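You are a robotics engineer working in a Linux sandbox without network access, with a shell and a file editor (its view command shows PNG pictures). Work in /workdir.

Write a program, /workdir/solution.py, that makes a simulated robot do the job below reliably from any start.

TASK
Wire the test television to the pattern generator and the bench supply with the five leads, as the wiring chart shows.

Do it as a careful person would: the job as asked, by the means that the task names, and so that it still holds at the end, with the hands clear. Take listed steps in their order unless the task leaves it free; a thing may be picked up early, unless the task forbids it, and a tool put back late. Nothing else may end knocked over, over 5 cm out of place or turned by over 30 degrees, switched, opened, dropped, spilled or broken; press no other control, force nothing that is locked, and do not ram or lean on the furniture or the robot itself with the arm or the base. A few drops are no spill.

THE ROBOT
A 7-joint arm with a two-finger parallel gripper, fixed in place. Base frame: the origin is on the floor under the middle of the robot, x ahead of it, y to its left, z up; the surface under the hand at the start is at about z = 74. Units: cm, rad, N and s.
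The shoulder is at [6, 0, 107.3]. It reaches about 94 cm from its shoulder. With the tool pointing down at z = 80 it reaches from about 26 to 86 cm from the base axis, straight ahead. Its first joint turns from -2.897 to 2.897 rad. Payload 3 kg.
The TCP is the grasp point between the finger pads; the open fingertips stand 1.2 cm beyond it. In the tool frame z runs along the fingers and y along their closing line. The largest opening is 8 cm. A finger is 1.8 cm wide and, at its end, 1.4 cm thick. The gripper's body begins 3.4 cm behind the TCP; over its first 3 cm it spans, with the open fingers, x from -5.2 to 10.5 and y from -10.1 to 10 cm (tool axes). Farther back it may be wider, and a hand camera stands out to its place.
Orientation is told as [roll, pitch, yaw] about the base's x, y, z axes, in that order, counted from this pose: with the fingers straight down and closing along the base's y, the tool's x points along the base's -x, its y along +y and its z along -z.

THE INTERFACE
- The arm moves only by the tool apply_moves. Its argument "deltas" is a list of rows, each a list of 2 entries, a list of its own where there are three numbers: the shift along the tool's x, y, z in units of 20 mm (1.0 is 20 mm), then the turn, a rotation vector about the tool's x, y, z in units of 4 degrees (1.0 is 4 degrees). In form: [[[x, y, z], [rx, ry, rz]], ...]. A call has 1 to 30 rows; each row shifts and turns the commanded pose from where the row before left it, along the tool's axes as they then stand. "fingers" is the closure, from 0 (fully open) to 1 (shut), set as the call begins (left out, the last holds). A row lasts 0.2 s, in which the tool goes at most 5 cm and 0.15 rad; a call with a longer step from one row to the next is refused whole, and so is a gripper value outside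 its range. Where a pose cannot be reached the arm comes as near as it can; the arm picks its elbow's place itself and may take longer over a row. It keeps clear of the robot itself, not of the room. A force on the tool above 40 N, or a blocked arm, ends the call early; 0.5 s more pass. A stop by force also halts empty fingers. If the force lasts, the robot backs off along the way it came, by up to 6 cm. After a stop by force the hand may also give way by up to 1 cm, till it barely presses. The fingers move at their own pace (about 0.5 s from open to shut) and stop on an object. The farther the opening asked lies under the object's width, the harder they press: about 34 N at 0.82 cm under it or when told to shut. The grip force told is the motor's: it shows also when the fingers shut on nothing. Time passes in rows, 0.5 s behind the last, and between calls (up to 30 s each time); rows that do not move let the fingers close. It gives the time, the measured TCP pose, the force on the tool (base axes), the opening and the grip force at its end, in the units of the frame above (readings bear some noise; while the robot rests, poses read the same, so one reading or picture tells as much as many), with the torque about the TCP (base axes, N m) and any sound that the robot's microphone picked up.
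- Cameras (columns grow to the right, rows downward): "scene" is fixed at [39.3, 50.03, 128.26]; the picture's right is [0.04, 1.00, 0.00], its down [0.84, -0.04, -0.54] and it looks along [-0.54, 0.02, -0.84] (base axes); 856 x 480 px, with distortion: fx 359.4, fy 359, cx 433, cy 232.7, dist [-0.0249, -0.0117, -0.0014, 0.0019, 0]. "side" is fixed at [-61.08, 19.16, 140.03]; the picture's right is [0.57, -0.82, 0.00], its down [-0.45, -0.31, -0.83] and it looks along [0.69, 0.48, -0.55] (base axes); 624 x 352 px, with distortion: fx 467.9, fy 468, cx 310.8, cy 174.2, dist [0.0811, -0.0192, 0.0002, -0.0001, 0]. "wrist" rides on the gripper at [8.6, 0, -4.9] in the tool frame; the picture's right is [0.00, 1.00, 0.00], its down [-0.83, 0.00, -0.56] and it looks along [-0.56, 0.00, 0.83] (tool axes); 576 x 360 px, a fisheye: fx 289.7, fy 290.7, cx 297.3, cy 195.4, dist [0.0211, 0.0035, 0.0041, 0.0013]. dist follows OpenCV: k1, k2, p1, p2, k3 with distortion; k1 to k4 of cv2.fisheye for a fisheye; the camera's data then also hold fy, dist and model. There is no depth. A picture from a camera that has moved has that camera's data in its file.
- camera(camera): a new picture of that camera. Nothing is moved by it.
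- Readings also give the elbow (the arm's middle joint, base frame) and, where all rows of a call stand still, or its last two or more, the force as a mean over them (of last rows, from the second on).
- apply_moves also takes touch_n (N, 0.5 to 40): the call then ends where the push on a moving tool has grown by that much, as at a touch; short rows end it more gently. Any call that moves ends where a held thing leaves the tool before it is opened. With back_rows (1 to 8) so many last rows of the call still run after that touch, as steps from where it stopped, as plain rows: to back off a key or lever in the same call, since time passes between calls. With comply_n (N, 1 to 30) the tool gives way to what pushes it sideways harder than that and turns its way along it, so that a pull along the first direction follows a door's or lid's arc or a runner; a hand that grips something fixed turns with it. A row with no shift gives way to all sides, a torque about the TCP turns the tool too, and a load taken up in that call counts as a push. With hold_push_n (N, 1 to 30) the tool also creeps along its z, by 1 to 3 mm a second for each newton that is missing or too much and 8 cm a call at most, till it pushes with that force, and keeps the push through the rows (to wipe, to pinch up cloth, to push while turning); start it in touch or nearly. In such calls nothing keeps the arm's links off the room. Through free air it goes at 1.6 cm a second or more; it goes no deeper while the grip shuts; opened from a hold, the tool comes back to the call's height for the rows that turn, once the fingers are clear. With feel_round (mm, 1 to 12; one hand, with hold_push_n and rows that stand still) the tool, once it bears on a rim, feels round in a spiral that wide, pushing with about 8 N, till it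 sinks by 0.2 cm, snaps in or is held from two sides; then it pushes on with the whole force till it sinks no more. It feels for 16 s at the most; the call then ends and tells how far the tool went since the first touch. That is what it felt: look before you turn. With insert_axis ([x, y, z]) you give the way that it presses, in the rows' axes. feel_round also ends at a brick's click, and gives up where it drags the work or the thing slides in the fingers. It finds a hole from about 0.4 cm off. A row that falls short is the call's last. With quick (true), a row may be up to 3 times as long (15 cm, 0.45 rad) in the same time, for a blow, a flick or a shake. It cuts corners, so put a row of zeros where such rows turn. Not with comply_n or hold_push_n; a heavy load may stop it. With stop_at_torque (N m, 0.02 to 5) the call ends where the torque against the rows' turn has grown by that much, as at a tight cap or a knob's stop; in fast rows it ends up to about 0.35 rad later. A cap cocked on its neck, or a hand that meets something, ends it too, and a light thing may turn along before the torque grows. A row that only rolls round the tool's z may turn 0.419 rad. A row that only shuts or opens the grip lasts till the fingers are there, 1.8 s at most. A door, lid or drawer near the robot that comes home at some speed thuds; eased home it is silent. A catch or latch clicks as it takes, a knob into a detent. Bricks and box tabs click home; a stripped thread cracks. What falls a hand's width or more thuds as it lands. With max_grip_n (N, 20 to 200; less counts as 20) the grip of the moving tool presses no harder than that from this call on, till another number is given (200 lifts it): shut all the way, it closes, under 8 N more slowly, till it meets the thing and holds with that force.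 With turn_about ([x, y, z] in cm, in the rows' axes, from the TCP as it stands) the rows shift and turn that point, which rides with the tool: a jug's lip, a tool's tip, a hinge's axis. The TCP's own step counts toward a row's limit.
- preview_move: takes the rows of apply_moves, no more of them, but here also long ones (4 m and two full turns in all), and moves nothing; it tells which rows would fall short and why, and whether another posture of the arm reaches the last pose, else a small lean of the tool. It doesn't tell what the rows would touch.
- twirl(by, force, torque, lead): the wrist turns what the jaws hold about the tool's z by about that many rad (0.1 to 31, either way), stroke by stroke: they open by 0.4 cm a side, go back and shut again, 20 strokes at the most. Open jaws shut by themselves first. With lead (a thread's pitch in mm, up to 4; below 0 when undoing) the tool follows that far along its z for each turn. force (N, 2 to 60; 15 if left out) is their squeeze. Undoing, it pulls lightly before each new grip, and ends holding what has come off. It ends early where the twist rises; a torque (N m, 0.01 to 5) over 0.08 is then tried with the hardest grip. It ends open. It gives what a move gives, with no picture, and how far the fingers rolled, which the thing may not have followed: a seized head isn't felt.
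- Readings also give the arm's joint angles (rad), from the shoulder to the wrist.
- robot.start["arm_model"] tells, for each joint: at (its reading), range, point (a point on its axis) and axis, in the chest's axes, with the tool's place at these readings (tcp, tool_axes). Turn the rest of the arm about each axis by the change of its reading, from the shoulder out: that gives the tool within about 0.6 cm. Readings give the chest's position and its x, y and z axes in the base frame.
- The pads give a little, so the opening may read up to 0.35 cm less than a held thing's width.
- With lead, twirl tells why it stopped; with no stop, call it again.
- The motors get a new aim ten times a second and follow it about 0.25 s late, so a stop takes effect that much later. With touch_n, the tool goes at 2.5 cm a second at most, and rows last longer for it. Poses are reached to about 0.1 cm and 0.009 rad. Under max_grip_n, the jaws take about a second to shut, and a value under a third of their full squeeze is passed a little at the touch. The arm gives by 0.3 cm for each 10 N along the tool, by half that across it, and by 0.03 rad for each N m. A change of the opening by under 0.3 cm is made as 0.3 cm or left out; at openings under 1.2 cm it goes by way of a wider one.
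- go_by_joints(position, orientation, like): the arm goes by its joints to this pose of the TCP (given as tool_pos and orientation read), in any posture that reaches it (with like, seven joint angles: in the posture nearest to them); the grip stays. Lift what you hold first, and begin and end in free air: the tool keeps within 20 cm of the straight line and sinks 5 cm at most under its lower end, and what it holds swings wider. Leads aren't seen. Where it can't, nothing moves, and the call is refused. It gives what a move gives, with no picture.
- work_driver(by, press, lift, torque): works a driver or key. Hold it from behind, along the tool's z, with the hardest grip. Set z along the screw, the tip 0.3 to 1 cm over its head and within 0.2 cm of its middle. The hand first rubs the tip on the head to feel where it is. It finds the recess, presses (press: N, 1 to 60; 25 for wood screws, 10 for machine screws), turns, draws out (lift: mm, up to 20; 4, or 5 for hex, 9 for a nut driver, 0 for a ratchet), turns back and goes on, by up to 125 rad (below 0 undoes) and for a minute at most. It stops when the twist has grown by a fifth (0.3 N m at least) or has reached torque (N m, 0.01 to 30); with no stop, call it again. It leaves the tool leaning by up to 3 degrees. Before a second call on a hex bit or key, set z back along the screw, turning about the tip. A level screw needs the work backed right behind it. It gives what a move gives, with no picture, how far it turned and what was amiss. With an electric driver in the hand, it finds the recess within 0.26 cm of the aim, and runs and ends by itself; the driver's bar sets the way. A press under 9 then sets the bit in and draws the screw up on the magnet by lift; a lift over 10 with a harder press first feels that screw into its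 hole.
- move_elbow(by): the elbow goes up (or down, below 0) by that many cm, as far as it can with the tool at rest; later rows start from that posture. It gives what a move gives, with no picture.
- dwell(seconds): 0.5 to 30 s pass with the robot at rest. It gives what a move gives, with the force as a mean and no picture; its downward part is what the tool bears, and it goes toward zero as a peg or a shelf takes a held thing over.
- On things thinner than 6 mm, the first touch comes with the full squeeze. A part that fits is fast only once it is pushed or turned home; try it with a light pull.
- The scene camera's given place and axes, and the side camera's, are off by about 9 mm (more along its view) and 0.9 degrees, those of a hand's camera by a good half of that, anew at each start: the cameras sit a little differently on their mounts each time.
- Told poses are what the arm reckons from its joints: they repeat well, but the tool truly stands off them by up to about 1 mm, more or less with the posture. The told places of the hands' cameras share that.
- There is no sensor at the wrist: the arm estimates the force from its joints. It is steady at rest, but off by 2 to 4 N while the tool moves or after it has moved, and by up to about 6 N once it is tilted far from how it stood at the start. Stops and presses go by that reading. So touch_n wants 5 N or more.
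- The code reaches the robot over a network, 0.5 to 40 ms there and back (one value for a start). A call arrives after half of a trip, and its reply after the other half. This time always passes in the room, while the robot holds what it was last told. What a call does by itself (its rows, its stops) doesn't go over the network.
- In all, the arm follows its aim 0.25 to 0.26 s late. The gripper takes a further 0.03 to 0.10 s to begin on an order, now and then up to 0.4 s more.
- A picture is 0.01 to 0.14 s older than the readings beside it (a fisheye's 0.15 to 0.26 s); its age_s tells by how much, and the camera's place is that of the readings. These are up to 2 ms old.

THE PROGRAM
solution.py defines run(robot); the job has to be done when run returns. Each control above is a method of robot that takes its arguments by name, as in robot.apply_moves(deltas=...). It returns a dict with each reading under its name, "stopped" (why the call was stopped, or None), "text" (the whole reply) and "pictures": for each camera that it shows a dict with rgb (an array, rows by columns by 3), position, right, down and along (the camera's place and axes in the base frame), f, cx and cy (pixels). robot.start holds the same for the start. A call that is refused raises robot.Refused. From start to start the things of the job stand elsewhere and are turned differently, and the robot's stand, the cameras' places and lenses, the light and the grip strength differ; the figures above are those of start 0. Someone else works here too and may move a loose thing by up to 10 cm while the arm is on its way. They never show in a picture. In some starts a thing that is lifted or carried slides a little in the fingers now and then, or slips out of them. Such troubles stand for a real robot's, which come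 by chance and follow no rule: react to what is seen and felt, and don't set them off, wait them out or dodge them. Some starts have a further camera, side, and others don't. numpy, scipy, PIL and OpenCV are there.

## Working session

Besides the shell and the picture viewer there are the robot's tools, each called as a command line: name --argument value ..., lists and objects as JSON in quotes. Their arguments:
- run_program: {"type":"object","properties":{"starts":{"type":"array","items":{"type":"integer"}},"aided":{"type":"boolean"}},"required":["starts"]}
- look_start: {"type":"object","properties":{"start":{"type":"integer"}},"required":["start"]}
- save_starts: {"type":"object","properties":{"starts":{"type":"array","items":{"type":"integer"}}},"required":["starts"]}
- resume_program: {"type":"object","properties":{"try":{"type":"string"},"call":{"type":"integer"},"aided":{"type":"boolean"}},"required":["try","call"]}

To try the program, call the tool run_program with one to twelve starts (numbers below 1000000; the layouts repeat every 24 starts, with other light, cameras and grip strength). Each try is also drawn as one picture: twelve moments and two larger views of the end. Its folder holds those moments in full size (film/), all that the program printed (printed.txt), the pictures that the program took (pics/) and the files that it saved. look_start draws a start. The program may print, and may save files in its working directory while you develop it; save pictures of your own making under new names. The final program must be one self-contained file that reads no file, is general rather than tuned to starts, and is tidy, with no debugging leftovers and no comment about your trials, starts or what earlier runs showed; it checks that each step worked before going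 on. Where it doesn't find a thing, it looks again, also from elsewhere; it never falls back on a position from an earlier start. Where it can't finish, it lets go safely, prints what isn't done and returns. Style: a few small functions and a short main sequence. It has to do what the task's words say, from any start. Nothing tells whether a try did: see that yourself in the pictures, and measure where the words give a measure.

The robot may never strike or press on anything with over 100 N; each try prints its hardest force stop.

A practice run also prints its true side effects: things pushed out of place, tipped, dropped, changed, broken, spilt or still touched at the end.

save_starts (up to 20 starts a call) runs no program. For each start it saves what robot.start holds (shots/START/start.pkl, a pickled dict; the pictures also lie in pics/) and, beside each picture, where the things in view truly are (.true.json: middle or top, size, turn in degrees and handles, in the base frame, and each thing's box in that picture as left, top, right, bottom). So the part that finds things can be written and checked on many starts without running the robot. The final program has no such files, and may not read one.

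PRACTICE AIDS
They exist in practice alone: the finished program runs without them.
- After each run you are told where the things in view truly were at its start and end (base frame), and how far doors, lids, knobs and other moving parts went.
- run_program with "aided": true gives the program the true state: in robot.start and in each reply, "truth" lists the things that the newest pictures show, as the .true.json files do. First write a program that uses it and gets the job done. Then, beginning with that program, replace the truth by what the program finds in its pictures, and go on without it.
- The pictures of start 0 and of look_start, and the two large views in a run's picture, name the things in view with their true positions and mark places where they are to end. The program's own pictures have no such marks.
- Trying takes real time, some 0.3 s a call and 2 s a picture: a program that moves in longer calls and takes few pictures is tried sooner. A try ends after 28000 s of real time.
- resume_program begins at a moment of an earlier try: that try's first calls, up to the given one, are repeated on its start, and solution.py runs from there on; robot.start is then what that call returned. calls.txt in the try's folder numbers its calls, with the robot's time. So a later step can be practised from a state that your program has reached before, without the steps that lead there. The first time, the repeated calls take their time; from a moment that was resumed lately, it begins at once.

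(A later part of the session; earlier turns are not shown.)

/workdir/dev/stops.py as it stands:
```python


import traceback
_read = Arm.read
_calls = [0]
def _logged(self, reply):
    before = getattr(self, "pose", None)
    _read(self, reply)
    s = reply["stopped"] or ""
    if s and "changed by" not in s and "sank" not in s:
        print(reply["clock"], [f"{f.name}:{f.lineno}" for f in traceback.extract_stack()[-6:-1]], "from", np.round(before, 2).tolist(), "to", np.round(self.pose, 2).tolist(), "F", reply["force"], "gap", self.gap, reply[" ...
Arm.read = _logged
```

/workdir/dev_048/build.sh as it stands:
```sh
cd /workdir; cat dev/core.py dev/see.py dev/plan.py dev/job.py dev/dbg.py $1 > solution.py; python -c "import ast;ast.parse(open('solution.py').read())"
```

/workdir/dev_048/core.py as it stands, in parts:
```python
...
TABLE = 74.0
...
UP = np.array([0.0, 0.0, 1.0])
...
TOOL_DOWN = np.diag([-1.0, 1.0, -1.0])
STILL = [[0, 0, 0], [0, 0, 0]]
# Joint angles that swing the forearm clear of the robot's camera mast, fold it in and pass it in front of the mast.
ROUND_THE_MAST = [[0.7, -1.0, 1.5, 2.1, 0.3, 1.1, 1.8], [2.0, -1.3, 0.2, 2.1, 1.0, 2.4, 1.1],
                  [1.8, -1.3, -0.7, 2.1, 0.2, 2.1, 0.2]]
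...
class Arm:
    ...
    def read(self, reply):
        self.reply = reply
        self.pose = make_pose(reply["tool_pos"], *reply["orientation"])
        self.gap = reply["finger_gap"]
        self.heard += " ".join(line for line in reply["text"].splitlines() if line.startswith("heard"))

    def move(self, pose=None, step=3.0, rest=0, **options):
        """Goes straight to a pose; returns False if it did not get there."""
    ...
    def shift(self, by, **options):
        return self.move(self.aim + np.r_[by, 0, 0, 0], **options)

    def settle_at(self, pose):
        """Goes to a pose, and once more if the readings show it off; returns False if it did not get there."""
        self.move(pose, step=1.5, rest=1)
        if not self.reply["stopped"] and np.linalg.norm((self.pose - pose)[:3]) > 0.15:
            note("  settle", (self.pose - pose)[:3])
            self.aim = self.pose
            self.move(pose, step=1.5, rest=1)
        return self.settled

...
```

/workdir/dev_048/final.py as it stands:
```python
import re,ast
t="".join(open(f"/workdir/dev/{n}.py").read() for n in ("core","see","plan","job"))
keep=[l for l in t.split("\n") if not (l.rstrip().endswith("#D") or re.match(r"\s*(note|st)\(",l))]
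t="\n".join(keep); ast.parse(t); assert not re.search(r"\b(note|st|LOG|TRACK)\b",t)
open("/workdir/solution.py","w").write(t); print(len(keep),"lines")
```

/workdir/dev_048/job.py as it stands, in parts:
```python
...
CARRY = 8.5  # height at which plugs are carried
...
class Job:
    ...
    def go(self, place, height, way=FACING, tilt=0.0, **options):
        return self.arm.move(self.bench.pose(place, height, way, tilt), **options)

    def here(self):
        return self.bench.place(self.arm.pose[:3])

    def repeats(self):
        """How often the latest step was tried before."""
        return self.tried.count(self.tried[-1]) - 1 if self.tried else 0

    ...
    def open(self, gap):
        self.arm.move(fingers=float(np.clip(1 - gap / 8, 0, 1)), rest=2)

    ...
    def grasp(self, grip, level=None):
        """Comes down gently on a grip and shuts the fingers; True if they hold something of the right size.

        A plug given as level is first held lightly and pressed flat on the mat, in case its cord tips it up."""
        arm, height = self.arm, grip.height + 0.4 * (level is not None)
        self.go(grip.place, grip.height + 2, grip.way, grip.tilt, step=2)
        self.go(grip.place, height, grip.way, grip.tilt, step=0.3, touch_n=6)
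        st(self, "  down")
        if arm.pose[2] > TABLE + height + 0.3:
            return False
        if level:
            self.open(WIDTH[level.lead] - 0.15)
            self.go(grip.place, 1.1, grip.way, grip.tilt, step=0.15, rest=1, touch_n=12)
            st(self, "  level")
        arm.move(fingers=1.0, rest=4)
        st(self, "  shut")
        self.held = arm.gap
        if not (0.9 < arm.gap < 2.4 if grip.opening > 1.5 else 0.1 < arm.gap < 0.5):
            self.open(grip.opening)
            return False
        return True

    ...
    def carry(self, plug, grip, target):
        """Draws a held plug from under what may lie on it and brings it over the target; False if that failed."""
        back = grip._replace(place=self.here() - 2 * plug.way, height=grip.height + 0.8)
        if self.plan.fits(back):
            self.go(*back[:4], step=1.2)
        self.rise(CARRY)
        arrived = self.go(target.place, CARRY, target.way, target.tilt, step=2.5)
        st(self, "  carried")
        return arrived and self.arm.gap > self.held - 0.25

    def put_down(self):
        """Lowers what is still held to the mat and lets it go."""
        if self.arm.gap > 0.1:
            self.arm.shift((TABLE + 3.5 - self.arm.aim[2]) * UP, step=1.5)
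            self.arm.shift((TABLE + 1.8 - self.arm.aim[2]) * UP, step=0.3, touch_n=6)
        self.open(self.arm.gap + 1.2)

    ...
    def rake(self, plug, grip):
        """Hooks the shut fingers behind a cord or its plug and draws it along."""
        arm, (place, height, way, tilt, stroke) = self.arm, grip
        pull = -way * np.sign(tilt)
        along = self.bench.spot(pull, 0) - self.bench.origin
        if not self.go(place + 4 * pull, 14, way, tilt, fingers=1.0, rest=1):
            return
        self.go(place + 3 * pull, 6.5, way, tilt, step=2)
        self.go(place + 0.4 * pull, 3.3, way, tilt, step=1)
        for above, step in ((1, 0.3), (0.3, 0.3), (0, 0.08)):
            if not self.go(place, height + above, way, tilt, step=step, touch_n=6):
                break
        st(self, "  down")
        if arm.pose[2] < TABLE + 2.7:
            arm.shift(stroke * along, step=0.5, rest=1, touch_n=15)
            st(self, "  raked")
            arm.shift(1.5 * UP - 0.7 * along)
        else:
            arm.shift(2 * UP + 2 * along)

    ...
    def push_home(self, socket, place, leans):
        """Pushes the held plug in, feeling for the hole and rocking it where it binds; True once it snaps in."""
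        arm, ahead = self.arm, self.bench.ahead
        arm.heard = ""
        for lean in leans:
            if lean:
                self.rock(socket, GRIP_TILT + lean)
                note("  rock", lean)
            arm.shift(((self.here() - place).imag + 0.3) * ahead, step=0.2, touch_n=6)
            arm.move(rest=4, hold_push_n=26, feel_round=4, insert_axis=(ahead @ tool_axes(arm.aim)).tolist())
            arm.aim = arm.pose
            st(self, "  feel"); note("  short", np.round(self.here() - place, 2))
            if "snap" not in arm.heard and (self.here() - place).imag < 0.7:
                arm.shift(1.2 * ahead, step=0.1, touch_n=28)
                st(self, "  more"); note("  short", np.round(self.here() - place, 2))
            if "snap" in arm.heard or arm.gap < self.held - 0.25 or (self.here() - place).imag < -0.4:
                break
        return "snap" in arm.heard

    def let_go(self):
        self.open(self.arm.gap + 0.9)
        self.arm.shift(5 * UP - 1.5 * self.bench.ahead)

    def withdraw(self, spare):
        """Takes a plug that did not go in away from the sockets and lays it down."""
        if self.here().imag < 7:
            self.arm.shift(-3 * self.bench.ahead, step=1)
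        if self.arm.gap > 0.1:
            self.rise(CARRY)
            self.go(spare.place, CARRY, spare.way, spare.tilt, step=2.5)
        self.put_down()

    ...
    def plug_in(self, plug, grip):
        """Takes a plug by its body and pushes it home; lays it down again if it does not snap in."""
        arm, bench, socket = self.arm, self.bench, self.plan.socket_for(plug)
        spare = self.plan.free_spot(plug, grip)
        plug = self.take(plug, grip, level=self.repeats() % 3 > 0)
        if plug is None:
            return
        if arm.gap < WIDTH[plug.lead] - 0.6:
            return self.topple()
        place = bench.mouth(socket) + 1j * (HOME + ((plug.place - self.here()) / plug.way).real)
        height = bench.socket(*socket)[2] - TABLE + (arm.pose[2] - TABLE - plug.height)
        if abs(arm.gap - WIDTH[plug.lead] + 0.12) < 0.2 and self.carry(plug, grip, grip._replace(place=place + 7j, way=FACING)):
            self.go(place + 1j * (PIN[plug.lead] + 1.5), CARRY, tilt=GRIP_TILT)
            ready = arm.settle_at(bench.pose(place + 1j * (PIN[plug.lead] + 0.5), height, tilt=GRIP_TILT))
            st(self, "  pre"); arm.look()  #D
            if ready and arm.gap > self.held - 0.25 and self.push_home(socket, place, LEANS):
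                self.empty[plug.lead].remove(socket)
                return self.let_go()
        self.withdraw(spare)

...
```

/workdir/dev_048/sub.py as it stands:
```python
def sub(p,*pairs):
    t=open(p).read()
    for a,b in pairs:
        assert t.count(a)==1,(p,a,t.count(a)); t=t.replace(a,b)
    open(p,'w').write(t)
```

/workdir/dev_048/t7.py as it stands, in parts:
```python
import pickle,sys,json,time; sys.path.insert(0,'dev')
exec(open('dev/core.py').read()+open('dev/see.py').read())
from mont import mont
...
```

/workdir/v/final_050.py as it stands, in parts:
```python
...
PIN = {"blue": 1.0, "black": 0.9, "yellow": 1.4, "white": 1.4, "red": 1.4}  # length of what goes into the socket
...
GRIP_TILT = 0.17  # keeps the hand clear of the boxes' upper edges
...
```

View /workdir/v/m.png

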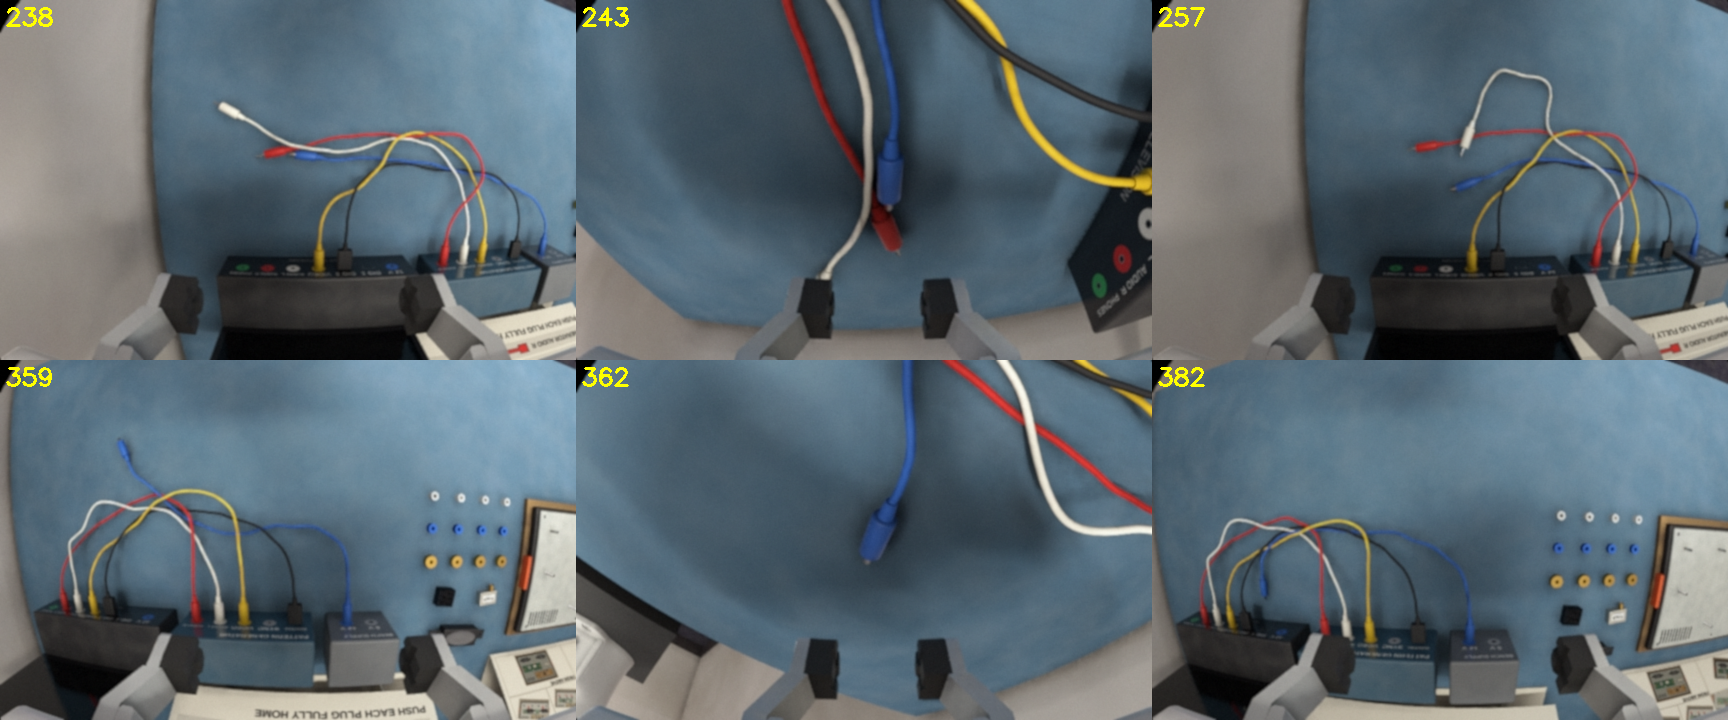

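```bash
cd /workdir && python - <<'E'
import glob,re
n=0
for f in sorted(glob.glob('runs/0*/notes.txt')):
    L=open(f).read().split('\n')
    for i,l in enumerate(L):
        if 'passed its limit' in l: print('STOP',f[5:-10],l[:130])
        m=re.match(r'  feel .* gap ([\d.]+)',l)
        if m:
            n+=1
            if float(m[1])<0.8: print('LOST',f[5:-10],l[:150],'|',L[i+1][:30],'|',L[i+2][:120])
print(n)
E
grep -n "^PIN\|^HOME\|^WIDTH\|^GRIP_TILT\|^RADIUS" dev/*.py | grep -v "job_009\|core_old\|/[et][0-9]"
```

```text
STOP 008_start15   down (-7.6+12.3j) 1.39 F [1 1 2] gap 0.0 row 6: F passed its limit at 40 N (the 
STOP 008_start15   down (-8.1+11.8j) 1.41 F [0 0 2] gap 0.0 row 6: F passed its limit at 40 N (the 
STOP 008_start22   down (9.7+8.5j) 1.47 F [-2 -1  0] gap 0.0 row 6: F passed its limit at 40 N (the 
STOP 009_start15   down (-28.9+8.2j) 1.52 F [1 0 2] gap 0.0 row 6: F passed its limit at 40 N (the 
LOST 009_start15   feel 1.3j 6.44 F [-1  0  0] gap 0.0 row 5: the held thing left the tool; the commanded pose is  |   short (0.04-0.51j) 0.67 |   more 1j 6.59 F [-8  1  4] gap 0.0 row 12: F changed by as much as was ask
STOP 009_start8   down (12.8+8.9j) 1.43 F [-1 -1 -1] gap 0.0 row 6: F passed its limit at 40 N (the 
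STOP 009_start8   raked (12.7+8.9j) 1.42 F [ 0 -1  0] gap 0.0 row 1: F passed its limit at 40 N (the 
STOP 009_start8   down (-29.2+5.1j) 1.4 F [ 0 -2  2] gap 0.0 row 6: F passed its limit at 40 N (the 
STOP 011_start44   feel (11.1+1.3j) 5.71 F [-2  0 -2] gap 2.01 row 5: F passed its limit at 40 N (the  heard: snap
STOP 014_start40   feel (3.7+2.7j) 5.0 F [-1  0 -1] gap 1.17 row 5: F passed its limit at 40 N (the 
STOP 014_start40   more (3.7+2j) 5.26 F [-2  0  0] gap 1.18 row 11: F passed its limit at 40 N (the heard: snap
STOP 015_start26   feel (11.2+1.2j) 5.5 F [ 0 -4 -1] gap 2.01 row 5: F passed its limit at 40 N (the 
STOP 022_start91   down (20.6+3.7j) 1.54 F [-1 -1  0] gap 0.0 row 4: F passed its limit at 40 N (the 
STOP 022_start95   more (18.5+1.4j) 5.51 F [-3 -3  1] gap 1.15 row 11: F passed its limit at 43 N (the
STOP 023_start91   feel (11.2+2.2j) 5.13 F [1 0 2] gap 2.03 row 5: F passed its limit at 40 N (the 
STOP 023_start91   more (11.1+1.9j) 5.77 F [-3 -4  1] gap 2.03 row 11: F passed its limit at 41 N (the
LOST 024_start87   feel (-3.2+1j) 6.57 F [0 0 0] gap 0.0 row 5: the held thing left the tool; the commanded pose is  |   short (0.45-0.54j) |   more (-3.1+1j) 6.67 F [-6  2  3] gap 0.0 row 11: F changed by as much as was ask
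STOP 026_start91   more (11.1+2.1j) 5.88 F [-4 -5  3] gap 2.03 row 11: F passed its limit at 42 N (the
STOP 028_start110   more (-12.1+1j) 7.56 F [-6  2  2] gap 1.21 row 9: F passed its limit at 44 N (the 
STOP 028_start112   down (-22+5.3j) 1.44 F [ 1  0 -1] gap 0.0 row 4: F passed its limit at 40 N (the 
STOP 032_start100   shut (-27.2+10.4j) 1.78 F [-1 -1  0] gap 3.04 row 1: F passed its limit at 40 N (the 
LOST 032_start107   feel (-19.1+1.1j) 6.06 F [-5  0  0] gap 0.26 row 5: it sank and bears again, or is held from two sides;  |   short (0.45-1.21j) |   more (-19.1+1.1j) 6.05 F [-7 -4  3] gap 0.26 row 9: F changed by as much as was aske
STOP 032_start96   shut (-22.9+23.8j) 2.76 F [-1 -1  0] gap 0.81 row 1: F passed its limit at 40 N (the 
STOP 032_start98   down (16.9+4.5j) 1.43 F [-1 -4  3] gap 0.0 row 4: F passed its limit at 40 N (the 
STOP 036_start133   more (18.7+1.8j) 5.14 F [-4 -5  6] gap 1.18 row 11: F passed its limit at 42 N (the
STOP 037_start133   more (0.2+2.6j) 5.22 F [-2 -3  2] gap 1.2 row 10: F passed its limit at 40 N (the
STOP 049_start1056   more (-0.1+2.3j) 5.26 F [ 1 -6  3] gap 1.18 row 11: F passed its limit at 41 N (the
1609
dev/plan.py:5:GRIP_TILT = 0.17  # keeps the hand clear of the boxes' upper edges
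dev/plan.py:7:HOME = 1.5  # from the panel to the middle of a plug that is in
dev/see.py:6:WIDTH = {"blue": 1.3, "black": 2.1, "yellow": 1.3, "white": 1.3, "red": 1.3}  # of a plug's body
dev/see.py:7:PIN = {"blue": 1.0, "black": 0.9, "yellow": 1.4, "white": 1.4, "red": 1.4}  # length of what goes into the socket
dev/see.py:8:RADIUS = 0.65  # height of a lying plug's axis
```

```bash
cd /workdir && python - <<'E'
import glob,re,collections,numpy as np
C=collections.defaultdict(collections.Counter); sh=collections.defaultdict(list)
for f in sorted(glob.glob('runs/03[2-9]*/notes.txt')+glob.glob('runs/049*/notes.txt')):
    L=open(f).read().split('\n'); lead=None; first=False
    for i,l in enumerate(L):
        m=re.match(r'\d+ (PLUG_IN|SEAT) (\w+)',l)
        if m: lead=m[1][:4]+' '+m[2]; first=True
        if l.startswith('  feel') and first:
            first=False
            s=complex(re.search(r'short \(?([^) ]+)',L[i+1])[1]).imag
            more=L[i+2].startswith('  more')
            k='feel snap' if 'snap' in l else 'more snap' if more and 'snap' in L[i+2] else 'more, none' if more else 'none'
            C[lead][k]+=1; sh[lead,k].append(s)
for k,v in sorted(C.items()): print(k,dict(v),{q:np.percentile(sh[k,q],[10,50,90]).round(2).tolist() for q in v})
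E
```

```text
PLUG black {'feel snap': 102, 'more snap': 4, 'more, none': 2, 'none': 5} {'feel snap': [-0.26, 0.01, 0.25], 'more snap': [0.12, 0.32, 0.5], 'more, none': [-1.02, -0.26, 0.49], 'none': [0.84, 0.89, 1.16]}
PLUG blue {'feel snap': 97, 'more snap': 10, 'none': 2, 'more, none': 1} {'feel snap': [-0.21, -0.06, 0.25], 'more snap': [0.19, 0.38, 0.63], 'none': [0.77, 0.85, 0.93], 'more, none': [0.44, 0.44, 0.44]}
PLUG red {'feel snap': 102, 'more snap': 7, 'more, none': 2, 'none': 1} {'feel snap': [-0.26, -0.04, 0.18], 'more snap': [0.3, 0.51, 0.57], 'more, none': [0.28, 0.3, 0.31], 'none': [0.72, 0.72, 0.72]}
PLUG white {'feel snap': 96, 'more snap': 8, 'more, none': 5, 'none': 4} {'feel snap': [-0.29, -0.1, 0.13], 'more snap': [-0.04, 0.3, 0.41], 'more, none': [0.11, 0.52, 0.61], 'none': [0.77, 0.82, 0.9]}
PLUG yellow {'feel snap': 102, 'more, none': 2, 'more snap': 8} {'feel snap': [-0.23, -0.05, 0.16], 'more, none': [-0.39, 0.09, 0.57], 'more snap': [0.26, 0.36, 0.47]}
SEAT black {'more, none': 9} {'more, none': [0.04, 0.1, 0.17]}
SEAT blue {'more, none': 10, 'none': 2} {'more, none': [0.06, 0.12, 0.15], 'none': [0.99, 1.2, 1.41]}
SEAT red {'more, none': 2} {'more, none': [-0.04, 0.03, 0.09]}
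SEAT white {'more, none': 4} {'more, none': [0.04, 0.08, 0.13]}
SEAT yellow {'more, none': 2} {'more, none': [0.09, 0.09, 0.09]}
```

```bash
cd /workdir && cat > solution.py <<'E'
import numpy as np
S = [[0, 0, 0], [0, 0, 0]]
def run(robot):
    last = robot.apply_moves(deltas=[S] * 3, fingers=1.0)
    sign = -1
    for opts in (dict(hold_push_n=26), dict(hold_push_n=14), dict(hold_push_n=26, touch_n=36), dict(hold_push_n=26, feel_round=4), dict(hold_push_n=26, feel_round=4, touch_n=36)):
        try:
            r = robot.apply_moves(deltas=[S] * 5, insert_axis=[sign, 0, 0], **opts)
            print(opts, round(r["clock"] - last["clock"], 2), np.round(np.subtract(r["tool_pos"], last["tool_pos"]), 2), (r["stopped"] or "")[:120])
            last = r; sign = -sign
        except robot.Refused as e:
            print(opts, "refused", str(e)[:200])
E
```

```text
(no output)
```

run_program --starts '[0]'

```text
start 0: the program ran to its end; ended at 31 s after 6 calls; force stops 0; side effects: none; picture: runs/054_start0/film.png
truly, at the start (base frame, cm): blue power lead middle [5.8, 61.7, 74.3]; blue power plug middle [-19.6, 63.2, 74.6], turned 87.0 degrees; blue power plug middle [31.3, 60.5, 74.6], turned -93.0 degrees; black digital lead middle [6.8, 68.3, 74.3]; black digital plug middle [-18.6, 67.3, 74.6], turned 92.0 degrees; black digital plug middle [32.2, 69.3, 74.6], turned -88.0 degrees; yellow video lead middle [12.3, 51.9, 74.3]; yellow video plug middle [-13.3, 51.8, 74.6], turned 89.0 degrees; yellow video plug middle [38.0, 51.9, 74.6], turned -90.0 degrees; white audio lead middle [17.3, 65.4, 74.3]; white audio plug middle [-8.3, 66.0, 74.6], turned 89.0 degrees; white audio plug middle [43.0, 65.0, 74.6], turned -91.0 degrees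; red audio lead middle [12.7, 51.4, 74.4]; red audio plug middle [-12.4, 56.8, 74.6], turned 83.0 degrees; red audio plug middle [37.7, 45.4, 74.6], turned -103.0 degrees
truly, at the end (base frame, cm): blue power lead middle [5.8, 61.7, 74.3]; blue power plug middle [-19.6, 63.2, 74.6], turned 87.0 degrees; blue power plug middle [31.3, 60.5, 74.6], turned -93.0 degrees; black digital lead middle [6.8, 68.3, 74.3]; black digital plug middle [-18.6, 67.3, 74.6], turned 92.0 degrees; black digital plug middle [32.2, 69.3, 74.6], turned -88.0 degrees; yellow video lead middle [12.3, 51.9, 74.3]; yellow video plug middle [-13.3, 51.8, 74.6], turned 89.0 degrees; yellow video plug middle [38.0, 51.9, 74.6], turned -90.0 degrees; white audio lead middle [17.3, 65.4, 74.3]; white audio plug middle [-8.3, 66.0, 74.6], turned 89.0 degrees; white audio plug middle [43.0, 65.0, 74.6], turned -91.0 degrees; red audio lead middle [12.7, 51.4, 74.4]; red audio plug middle [-12.4, 56.8, 74.6], turned 83.0 degrees; red audio plug middle [37.7, 45.4, 74.6], turned -103.0 degrees
{'hold_push_n': 26} 1.5 [ 2.27  0.05 -0.03] 
{'hold_push_n': 14} 1.5 [-1.73 -0.02 -0.01] 
{'hold_push_n': 26, 'touch_n': 36} 1.5 [ 1.91 -0.02  0.  ] 
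{'hold_push_n': 26, 'feel_round': 4} 12.6 [-7.9   0.01  0.01] 
{'hold_push_n': 26, 'feel_round': 4, 'touch_n': 36} 12.5 [ 7.91 -0.02  0.01]
```

```bash
cd /workdir && cp v/final_050.py solution.py && python - <<'E'
import glob,numpy as np,cv2,collections
H=collections.Counter()
for f in sorted(glob.glob('runs/03[2-9]*/calls.txt')+glob.glob('runs/049*/calls.txt')+glob.glob('runs/05[01]*/calls.txt')):
    c=[l.split() for l in open(f)]; t=np.array([float(x[1]) for x in c]); d=np.diff(t).round(1); k=[x[3] for x in c][1:]
    for i in range(6,len(d)-6):
        # a push in a socket: above, down, shut, touch, feel
        if abs(d[i-4]-1.3)<0.15 and abs(d[i-3]-1.95)<0.2 and abs(d[i-2]-1.7)<0.25 and d[i-1]<1.4 and d[i]>2.9 and k[i-5]!='camera' and k[i-4]!='camera' and d[i+1]>1.7 and k[i+2]!='camera':
            print(f[5:-10],i+2,d[i-1:i+6].tolist())
calls=[l.split() for l in open('runs/051_start172/calls.txt')]
cams=[int(c[0]) for c in calls if c[3]=='camera']
js=dict(zip(cams,sorted(glob.glob('runs/051_start172/pics/*wrist.png'))[1:]))
ims=[]
for n in (407,436):
    im=cv2.resize(cv2.imread(js[n])[90:330,130:470],None,fx=2.4,fy=2.4,interpolation=cv2.INTER_CUBIC); cv2.putText(im,str(n),(5,25),0,0.8,(0,255,255),2); ims.append(im)
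cv2.imwrite('v/m.png',np.hstack(ims))
E
```

```text
032_start105 364 [1.2, 8.2, 2.5, 1.8, 0.9, 1.1, 1.1]
032_start106 371 [1.1, 7.3, 2.6, 1.1, 1.1, 1.0, 2.6]
032_start96 222 [1.0, 7.8, 2.5, 1.5, 1.1, 0.9, 2.4]
032_start96 1112 [1.1, 10.6, 2.4, 1.1, 1.1, 0.9, 2.5]
034_start96 222 [1.0, 7.8, 2.5, 1.5, 1.1, 0.9, 2.4]
035_start75 340 [1.1, 7.5, 2.5, 1.7, 1.0, 1.2, 1.1]
035_start76 339 [1.0, 7.7, 2.4, 1.3, 1.1, 1.0, 1.1]
035_start77 336 [1.1, 8.4, 2.7, 1.2, 0.9, 1.3, 1.2]
035_start77 355 [1.0, 8.1, 2.8, 1.1, 1.1, 1.3, 1.1]
035_start82 301 [1.0, 8.8, 2.3, 2.2, 1.0, 1.3, 2.3]
035_start83 433 [1.1, 8.3, 2.6, 1.7, 0.9, 1.4, 1.1]
036_start133 465 [1.1, 16.9, 2.7, 1.8, 0.9, 1.3, 2.4]
036_start136 344 [1.0, 7.6, 2.4, 1.7, 1.1, 1.1, 2.3]
036_start136 393 [1.0, 8.3, 2.2, 1.7, 1.1, 1.2, 1.1]
036_start138 347 [1.0, 8.1, 2.5, 1.5, 0.9, 1.1, 0.9]
036_start138 357 [1.0, 8.0, 2.5, 1.7, 1.1, 1.0, 1.0]
036_start138 367 [1.0, 7.4, 2.4, 1.7, 1.1, 0.9, 1.3]
036_start138 386 [1.0, 7.2, 2.2, 1.8, 1.0, 1.3, 1.8]
036_start138 424 [1.1, 7.1, 2.7, 1.3, 0.9, 1.4, 1.1]
036_start142 319 [1.0, 6.3, 2.3, 1.7, 1.0, 1.4, 2.3]
036_start142 468 [1.0, 8.1, 2.5, 1.1, 0.9, 1.2, 1.1]
038_start120 384 [1.0, 16.9, 3.2, 1.9, 0.9, 1.4, 2.3]
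038_start121 305 [1.0, 8.7, 2.7, 1.4, 0.9, 1.4, 2.3]
039_start145 347 [1.0, 7.7, 2.4, 2.2, 1.1, 1.3, 1.2]
039_start151 349 [1.1, 7.7, 3.0, 1.1, 1.1, 1.3, 1.1]
049_start144 330 [1.1, 8.5, 2.3, 1.7, 0.9, 1.4, 2.3]
049_start144 354 [1.0, 8.6, 2.5, 1.4, 0.9, 1.3, 2.3]
050_start161 364 [1.0, 7.4, 2.6, 2.0, 0.9, 1.3, 1.3]
050_start163 375 [1.0, 7.9, 2.1, 1.3, 1.1, 1.2, 2.1]
050_start163 385 [1.0, 7.7, 2.7, 1.7, 1.7, 0.9, 2.5]
050_start163 395 [1.0, 7.9, 2.4, 1.5, 1.0, 1.0, 2.2]
050_start163 405 [0.9, 8.1, 2.6, 1.3, 0.9, 1.0, 1.1]
050_start163 425 [1.1, 7.6, 2.5, 1.3, 1.1, 1.2, 1.2]
050_start167 344 [1.0, 16.9, 2.4, 1.1, 0.9, 1.2, 1.1]
050_start167 384 [1.0, 7.1, 2.3, 1.7, 0.9, 1.2, 1.1]
050_start167 404 [1.0, 7.4, 2.7, 1.3, 0.9, 1.1, 1.1]
051_start170 366 [1.0, 8.1, 2.6, 1.3, 1.1, 1.2, 1.1]
051_start172 420 [1.1, 16.9, 3.0, 1.8, 0.9, 1.0, 3.1]
051_start172 430 [1.1, 7.4, 2.3, 1.5, 1.1, 1.3, 1.1]
051_start178 307 [1.0, 8.0, 2.4, 2.2, 1.6, 2.2, 2.5]
```

View /workdir/v/m.png

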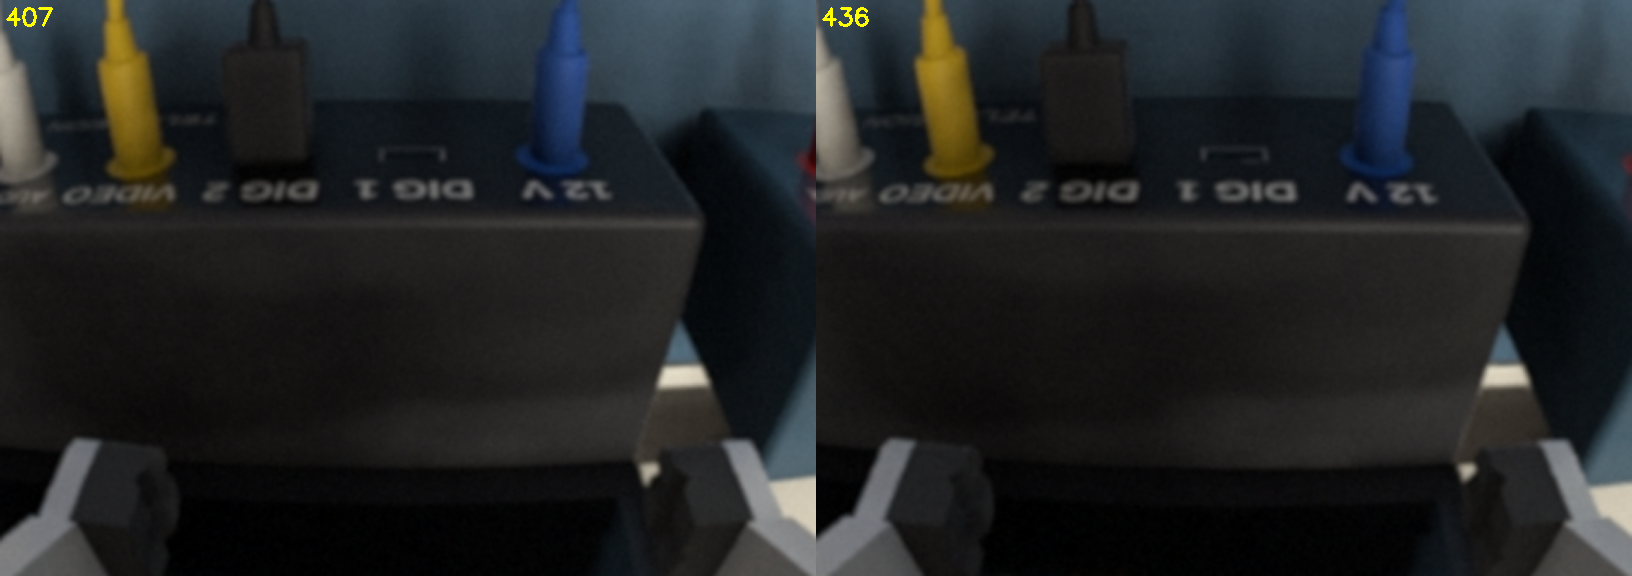

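```bash
cd /workdir && python - <<'E'
import glob,cv2,numpy as np
calls=[l.split() for l in open('runs/051_start172/calls.txt')]
cams=[int(c[0]) for c in calls if c[3]=='camera']
js=dict(zip(cams,sorted(glob.glob('runs/051_start172/pics/*wrist.png'))[1:]))
ims=[]
for n in (259,276,294,322,325,339):
    im=cv2.imread(js[n]); cv2.putText(im,str(n),(5,25),0,0.8,(0,255,255),2); ims.append(im)
cv2.imwrite('v/m.png',np.vstack([np.hstack(ims[:3]),np.hstack(ims[3:])]))
E
grep -n "def free_spot" -A42 dev/plan.py
```

```text
264:    def free_spot(self, plug, grip):
265-        """The grip moved to where its plug lies flat and free, out of the way, and without a pull on its cord."""
266-        low, tall = self.around(plug)
267-        for point in plug.cord[:12]:
268-            low[abs(self.mat.places - point) < 0.8] = 0
269-        side, own = self.side(plug), self.socket_for(plug)
270-        places = patch(self.bench.wall + 8, 27, 13, 40, 1.0)
271-        slew = np.angle((places - plug.cord[ANCHOR]) * side)
272-        ways = side * np.exp(1j * np.clip(slew, -0.6, 0.6))
273-        cost = 0.15 * abs(places - plug.place) + 6 * (abs(places - plug.place) < 3) + 12 * np.maximum(0, abs(slew) - 0.6)
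274-        cost += 0.6 * np.maximum(0, abs(abs(places - plug.cord[ANCHOR]) - 21.7) - 1.7)
275-        for image, room, stretch in ((tall, 4, [-2, 0, 2.5]), (low, 1.5, [-2, 0, 2.5]), (low, 0.7, np.arange(-7, -2, 0.7))):
276-            free = ndimage.distance_transform_edt(image == 0) * STEP
277-            cost += 3 * np.maximum(0, room - self.mat.at(free, places[:, None] + np.outer(ways, stretch)).min(1))
278-        cord = np.linspace(places, plug.cord[ANCHOR], 20)
279-        for other in self.plugs:
280-            if other.lead != plug.lead:
281-                cost += 1.5 * np.maximum(0, 4 - abs(cord - other.place).min(0))
282-                cost += 3 * (other.place.imag < 11) * (abs((places - other.place).real) < 7) * (places.imag < 17)
283-        cost += 9 * np.any([self.covers(s, places - 1.5j) | (abs(places - self.bench.mouth(s) - 12j) < 7)
284-                            for lead in CHART for s in CHART[lead] if s != own], axis=0)
285-        for socket in set(CHART[plug.lead]) - {own, *self.empty[plug.lead]}:
286-            cost += 3 * np.maximum(0, abs(places - self.bench.mouth(socket) - 7j) - 39)
287-        for k in np.argsort(cost)[:400]:
288-            target = self.swung(plug, grip, places[k], ways[k])
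289-            if target and self.fits(target) and self.fits(Grip(places[k], RADIUS + OVER_AXIS, ways[k], GRIP_TILT, 0)):
290-                return target._replace(height=min(target.height, RADIUS + OVER_AXIS))
291-        return grip._replace(place=complex(np.clip(grip.place.real, -30, 18), 22))
```

View /workdir/v/m.png

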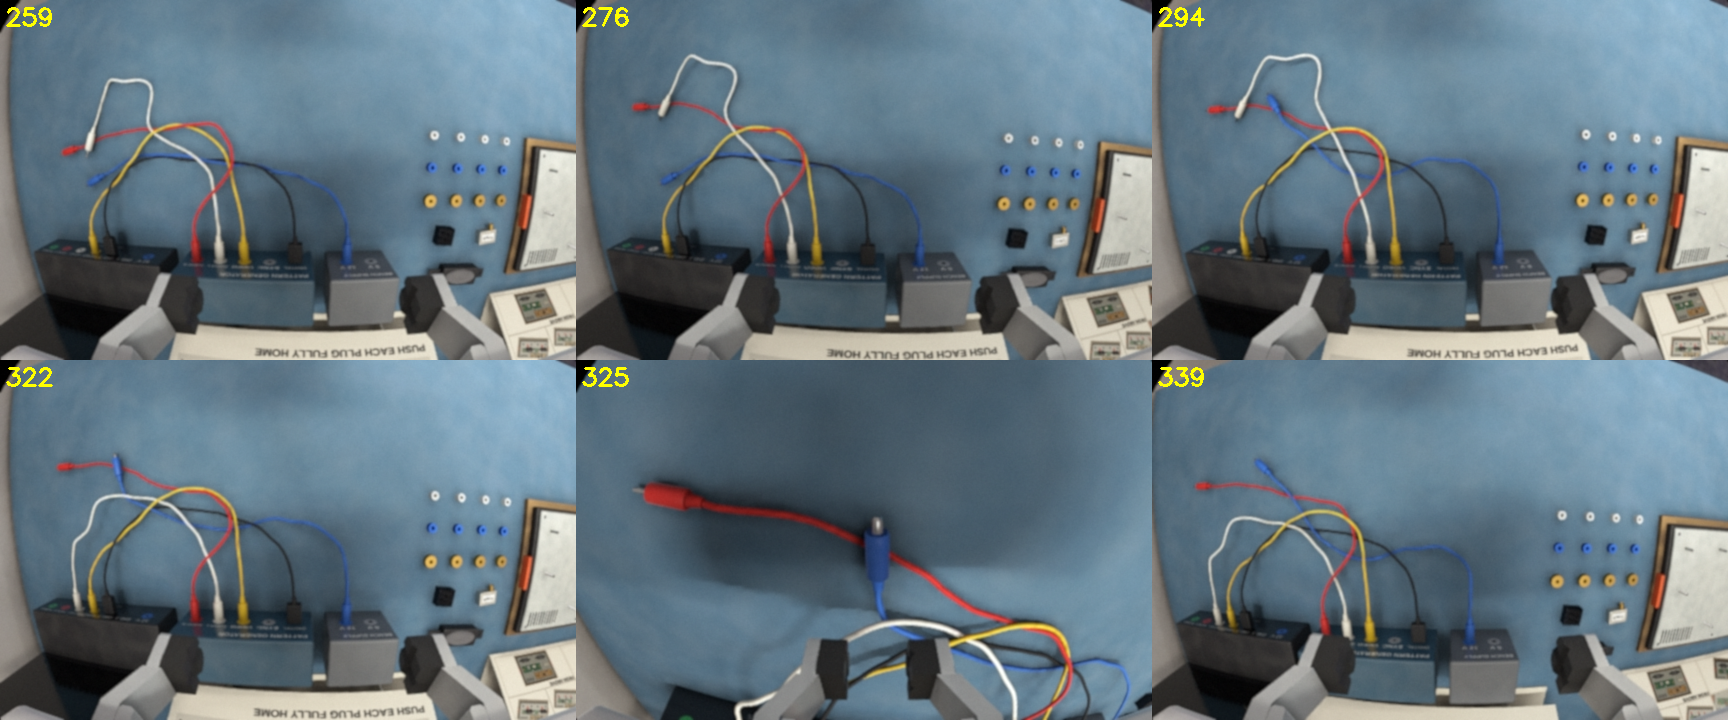

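```bash
cd /workdir && python - <<'E'
exec(open('dev/sub.py').read())
sub('dev/core.py',
 ('STILL = [[0, 0, 0], [0, 0, 0]]\n','STILL = [[0, 0, 0], [0, 0, 0]]\nGENTLY = 0.8  # length of a row close to the boxes and the mat\n'),
 ('        self.move(pose, step=1.5, rest=1)\n        if not','        self.move(pose, step=GENTLY, rest=1)\n        if not'),
 ('            self.move(pose, step=1.5, rest=1)\n        return','            self.move(pose, step=GENTLY, rest=1)\n        return'))
sub('dev/job.py',
 ('    def repeats(self):','    def holding(self):\n        return self.arm.gap > self.held - 0.25\n\n    def repeats(self):'),
 ('grip.height + 2, grip.way, grip.tilt, step=2)','grip.height + 2, grip.way, grip.tilt, step=GENTLY)'),
 ('self.go(*back[:4], step=1.2)','self.go(*back[:4], step=GENTLY)'),
 ('return arrived and self.arm.gap > self.held - 0.25','return arrived and self.holding()'),
 ('(TABLE + 3.5 - self.arm.aim[2]) * UP, step=1.5)','(TABLE + 3.5 - self.arm.aim[2]) * UP, step=GENTLY)'),
 ('6.5, way, tilt, step=2)','6.5, way, tilt, step=GENTLY)'),
 ('3.3, way, tilt, step=1)','3.3, way, tilt, step=GENTLY)'),
 ('arm.shift(1.5 * UP - 0.7 * along)','arm.shift(1.5 * UP - 0.7 * along, step=GENTLY)'),
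 ('arm.shift(2 * UP + 2 * along)','arm.shift(2 * UP + 2 * along, step=GENTLY)'),
 ('if "snap" not in arm.heard and (self.here()','if "snap" not in arm.heard and self.holding() and (self.here()'),
 ('or arm.gap < self.held - 0.25 or','or not self.holding() or'),
 ('self.arm.shift(5 * UP - 1.5 * self.bench.ahead)','self.arm.shift(5 * UP - 1.5 * self.bench.ahead, step=GENTLY)'),
 ('self.arm.shift(-3 * self.bench.ahead, step=1)','self.arm.shift(-3 * self.bench.ahead, step=GENTLY)'),
 ('if ready and arm.gap > self.held - 0.25 and','if ready and self.holding() and'),
 ('self.go(place + 1j * (PIN[plug.lead] + 1.5), CARRY, tilt=GRIP_TILT)','self.go(place + 1j * (PIN[plug.lead] + 1.5), CARRY, tilt=GRIP_TILT, step=GENTLY)'))
E
sed -i 's/if s and "changed by" not in s and "sank" not in s:/if "passed its limit" in s or "blocked" in s or "left the tool" in s:/' dev/stops.py
python dev/final.py && cp solution.py v/final_055.py && awk 'length>130' solution.py | wc -l && diff v/final_050.py v/final_055.py | grep -c '^>' && cat v/final_055.py dev/stops.py > solution.py
```

```text
1155 lines
0
20
```

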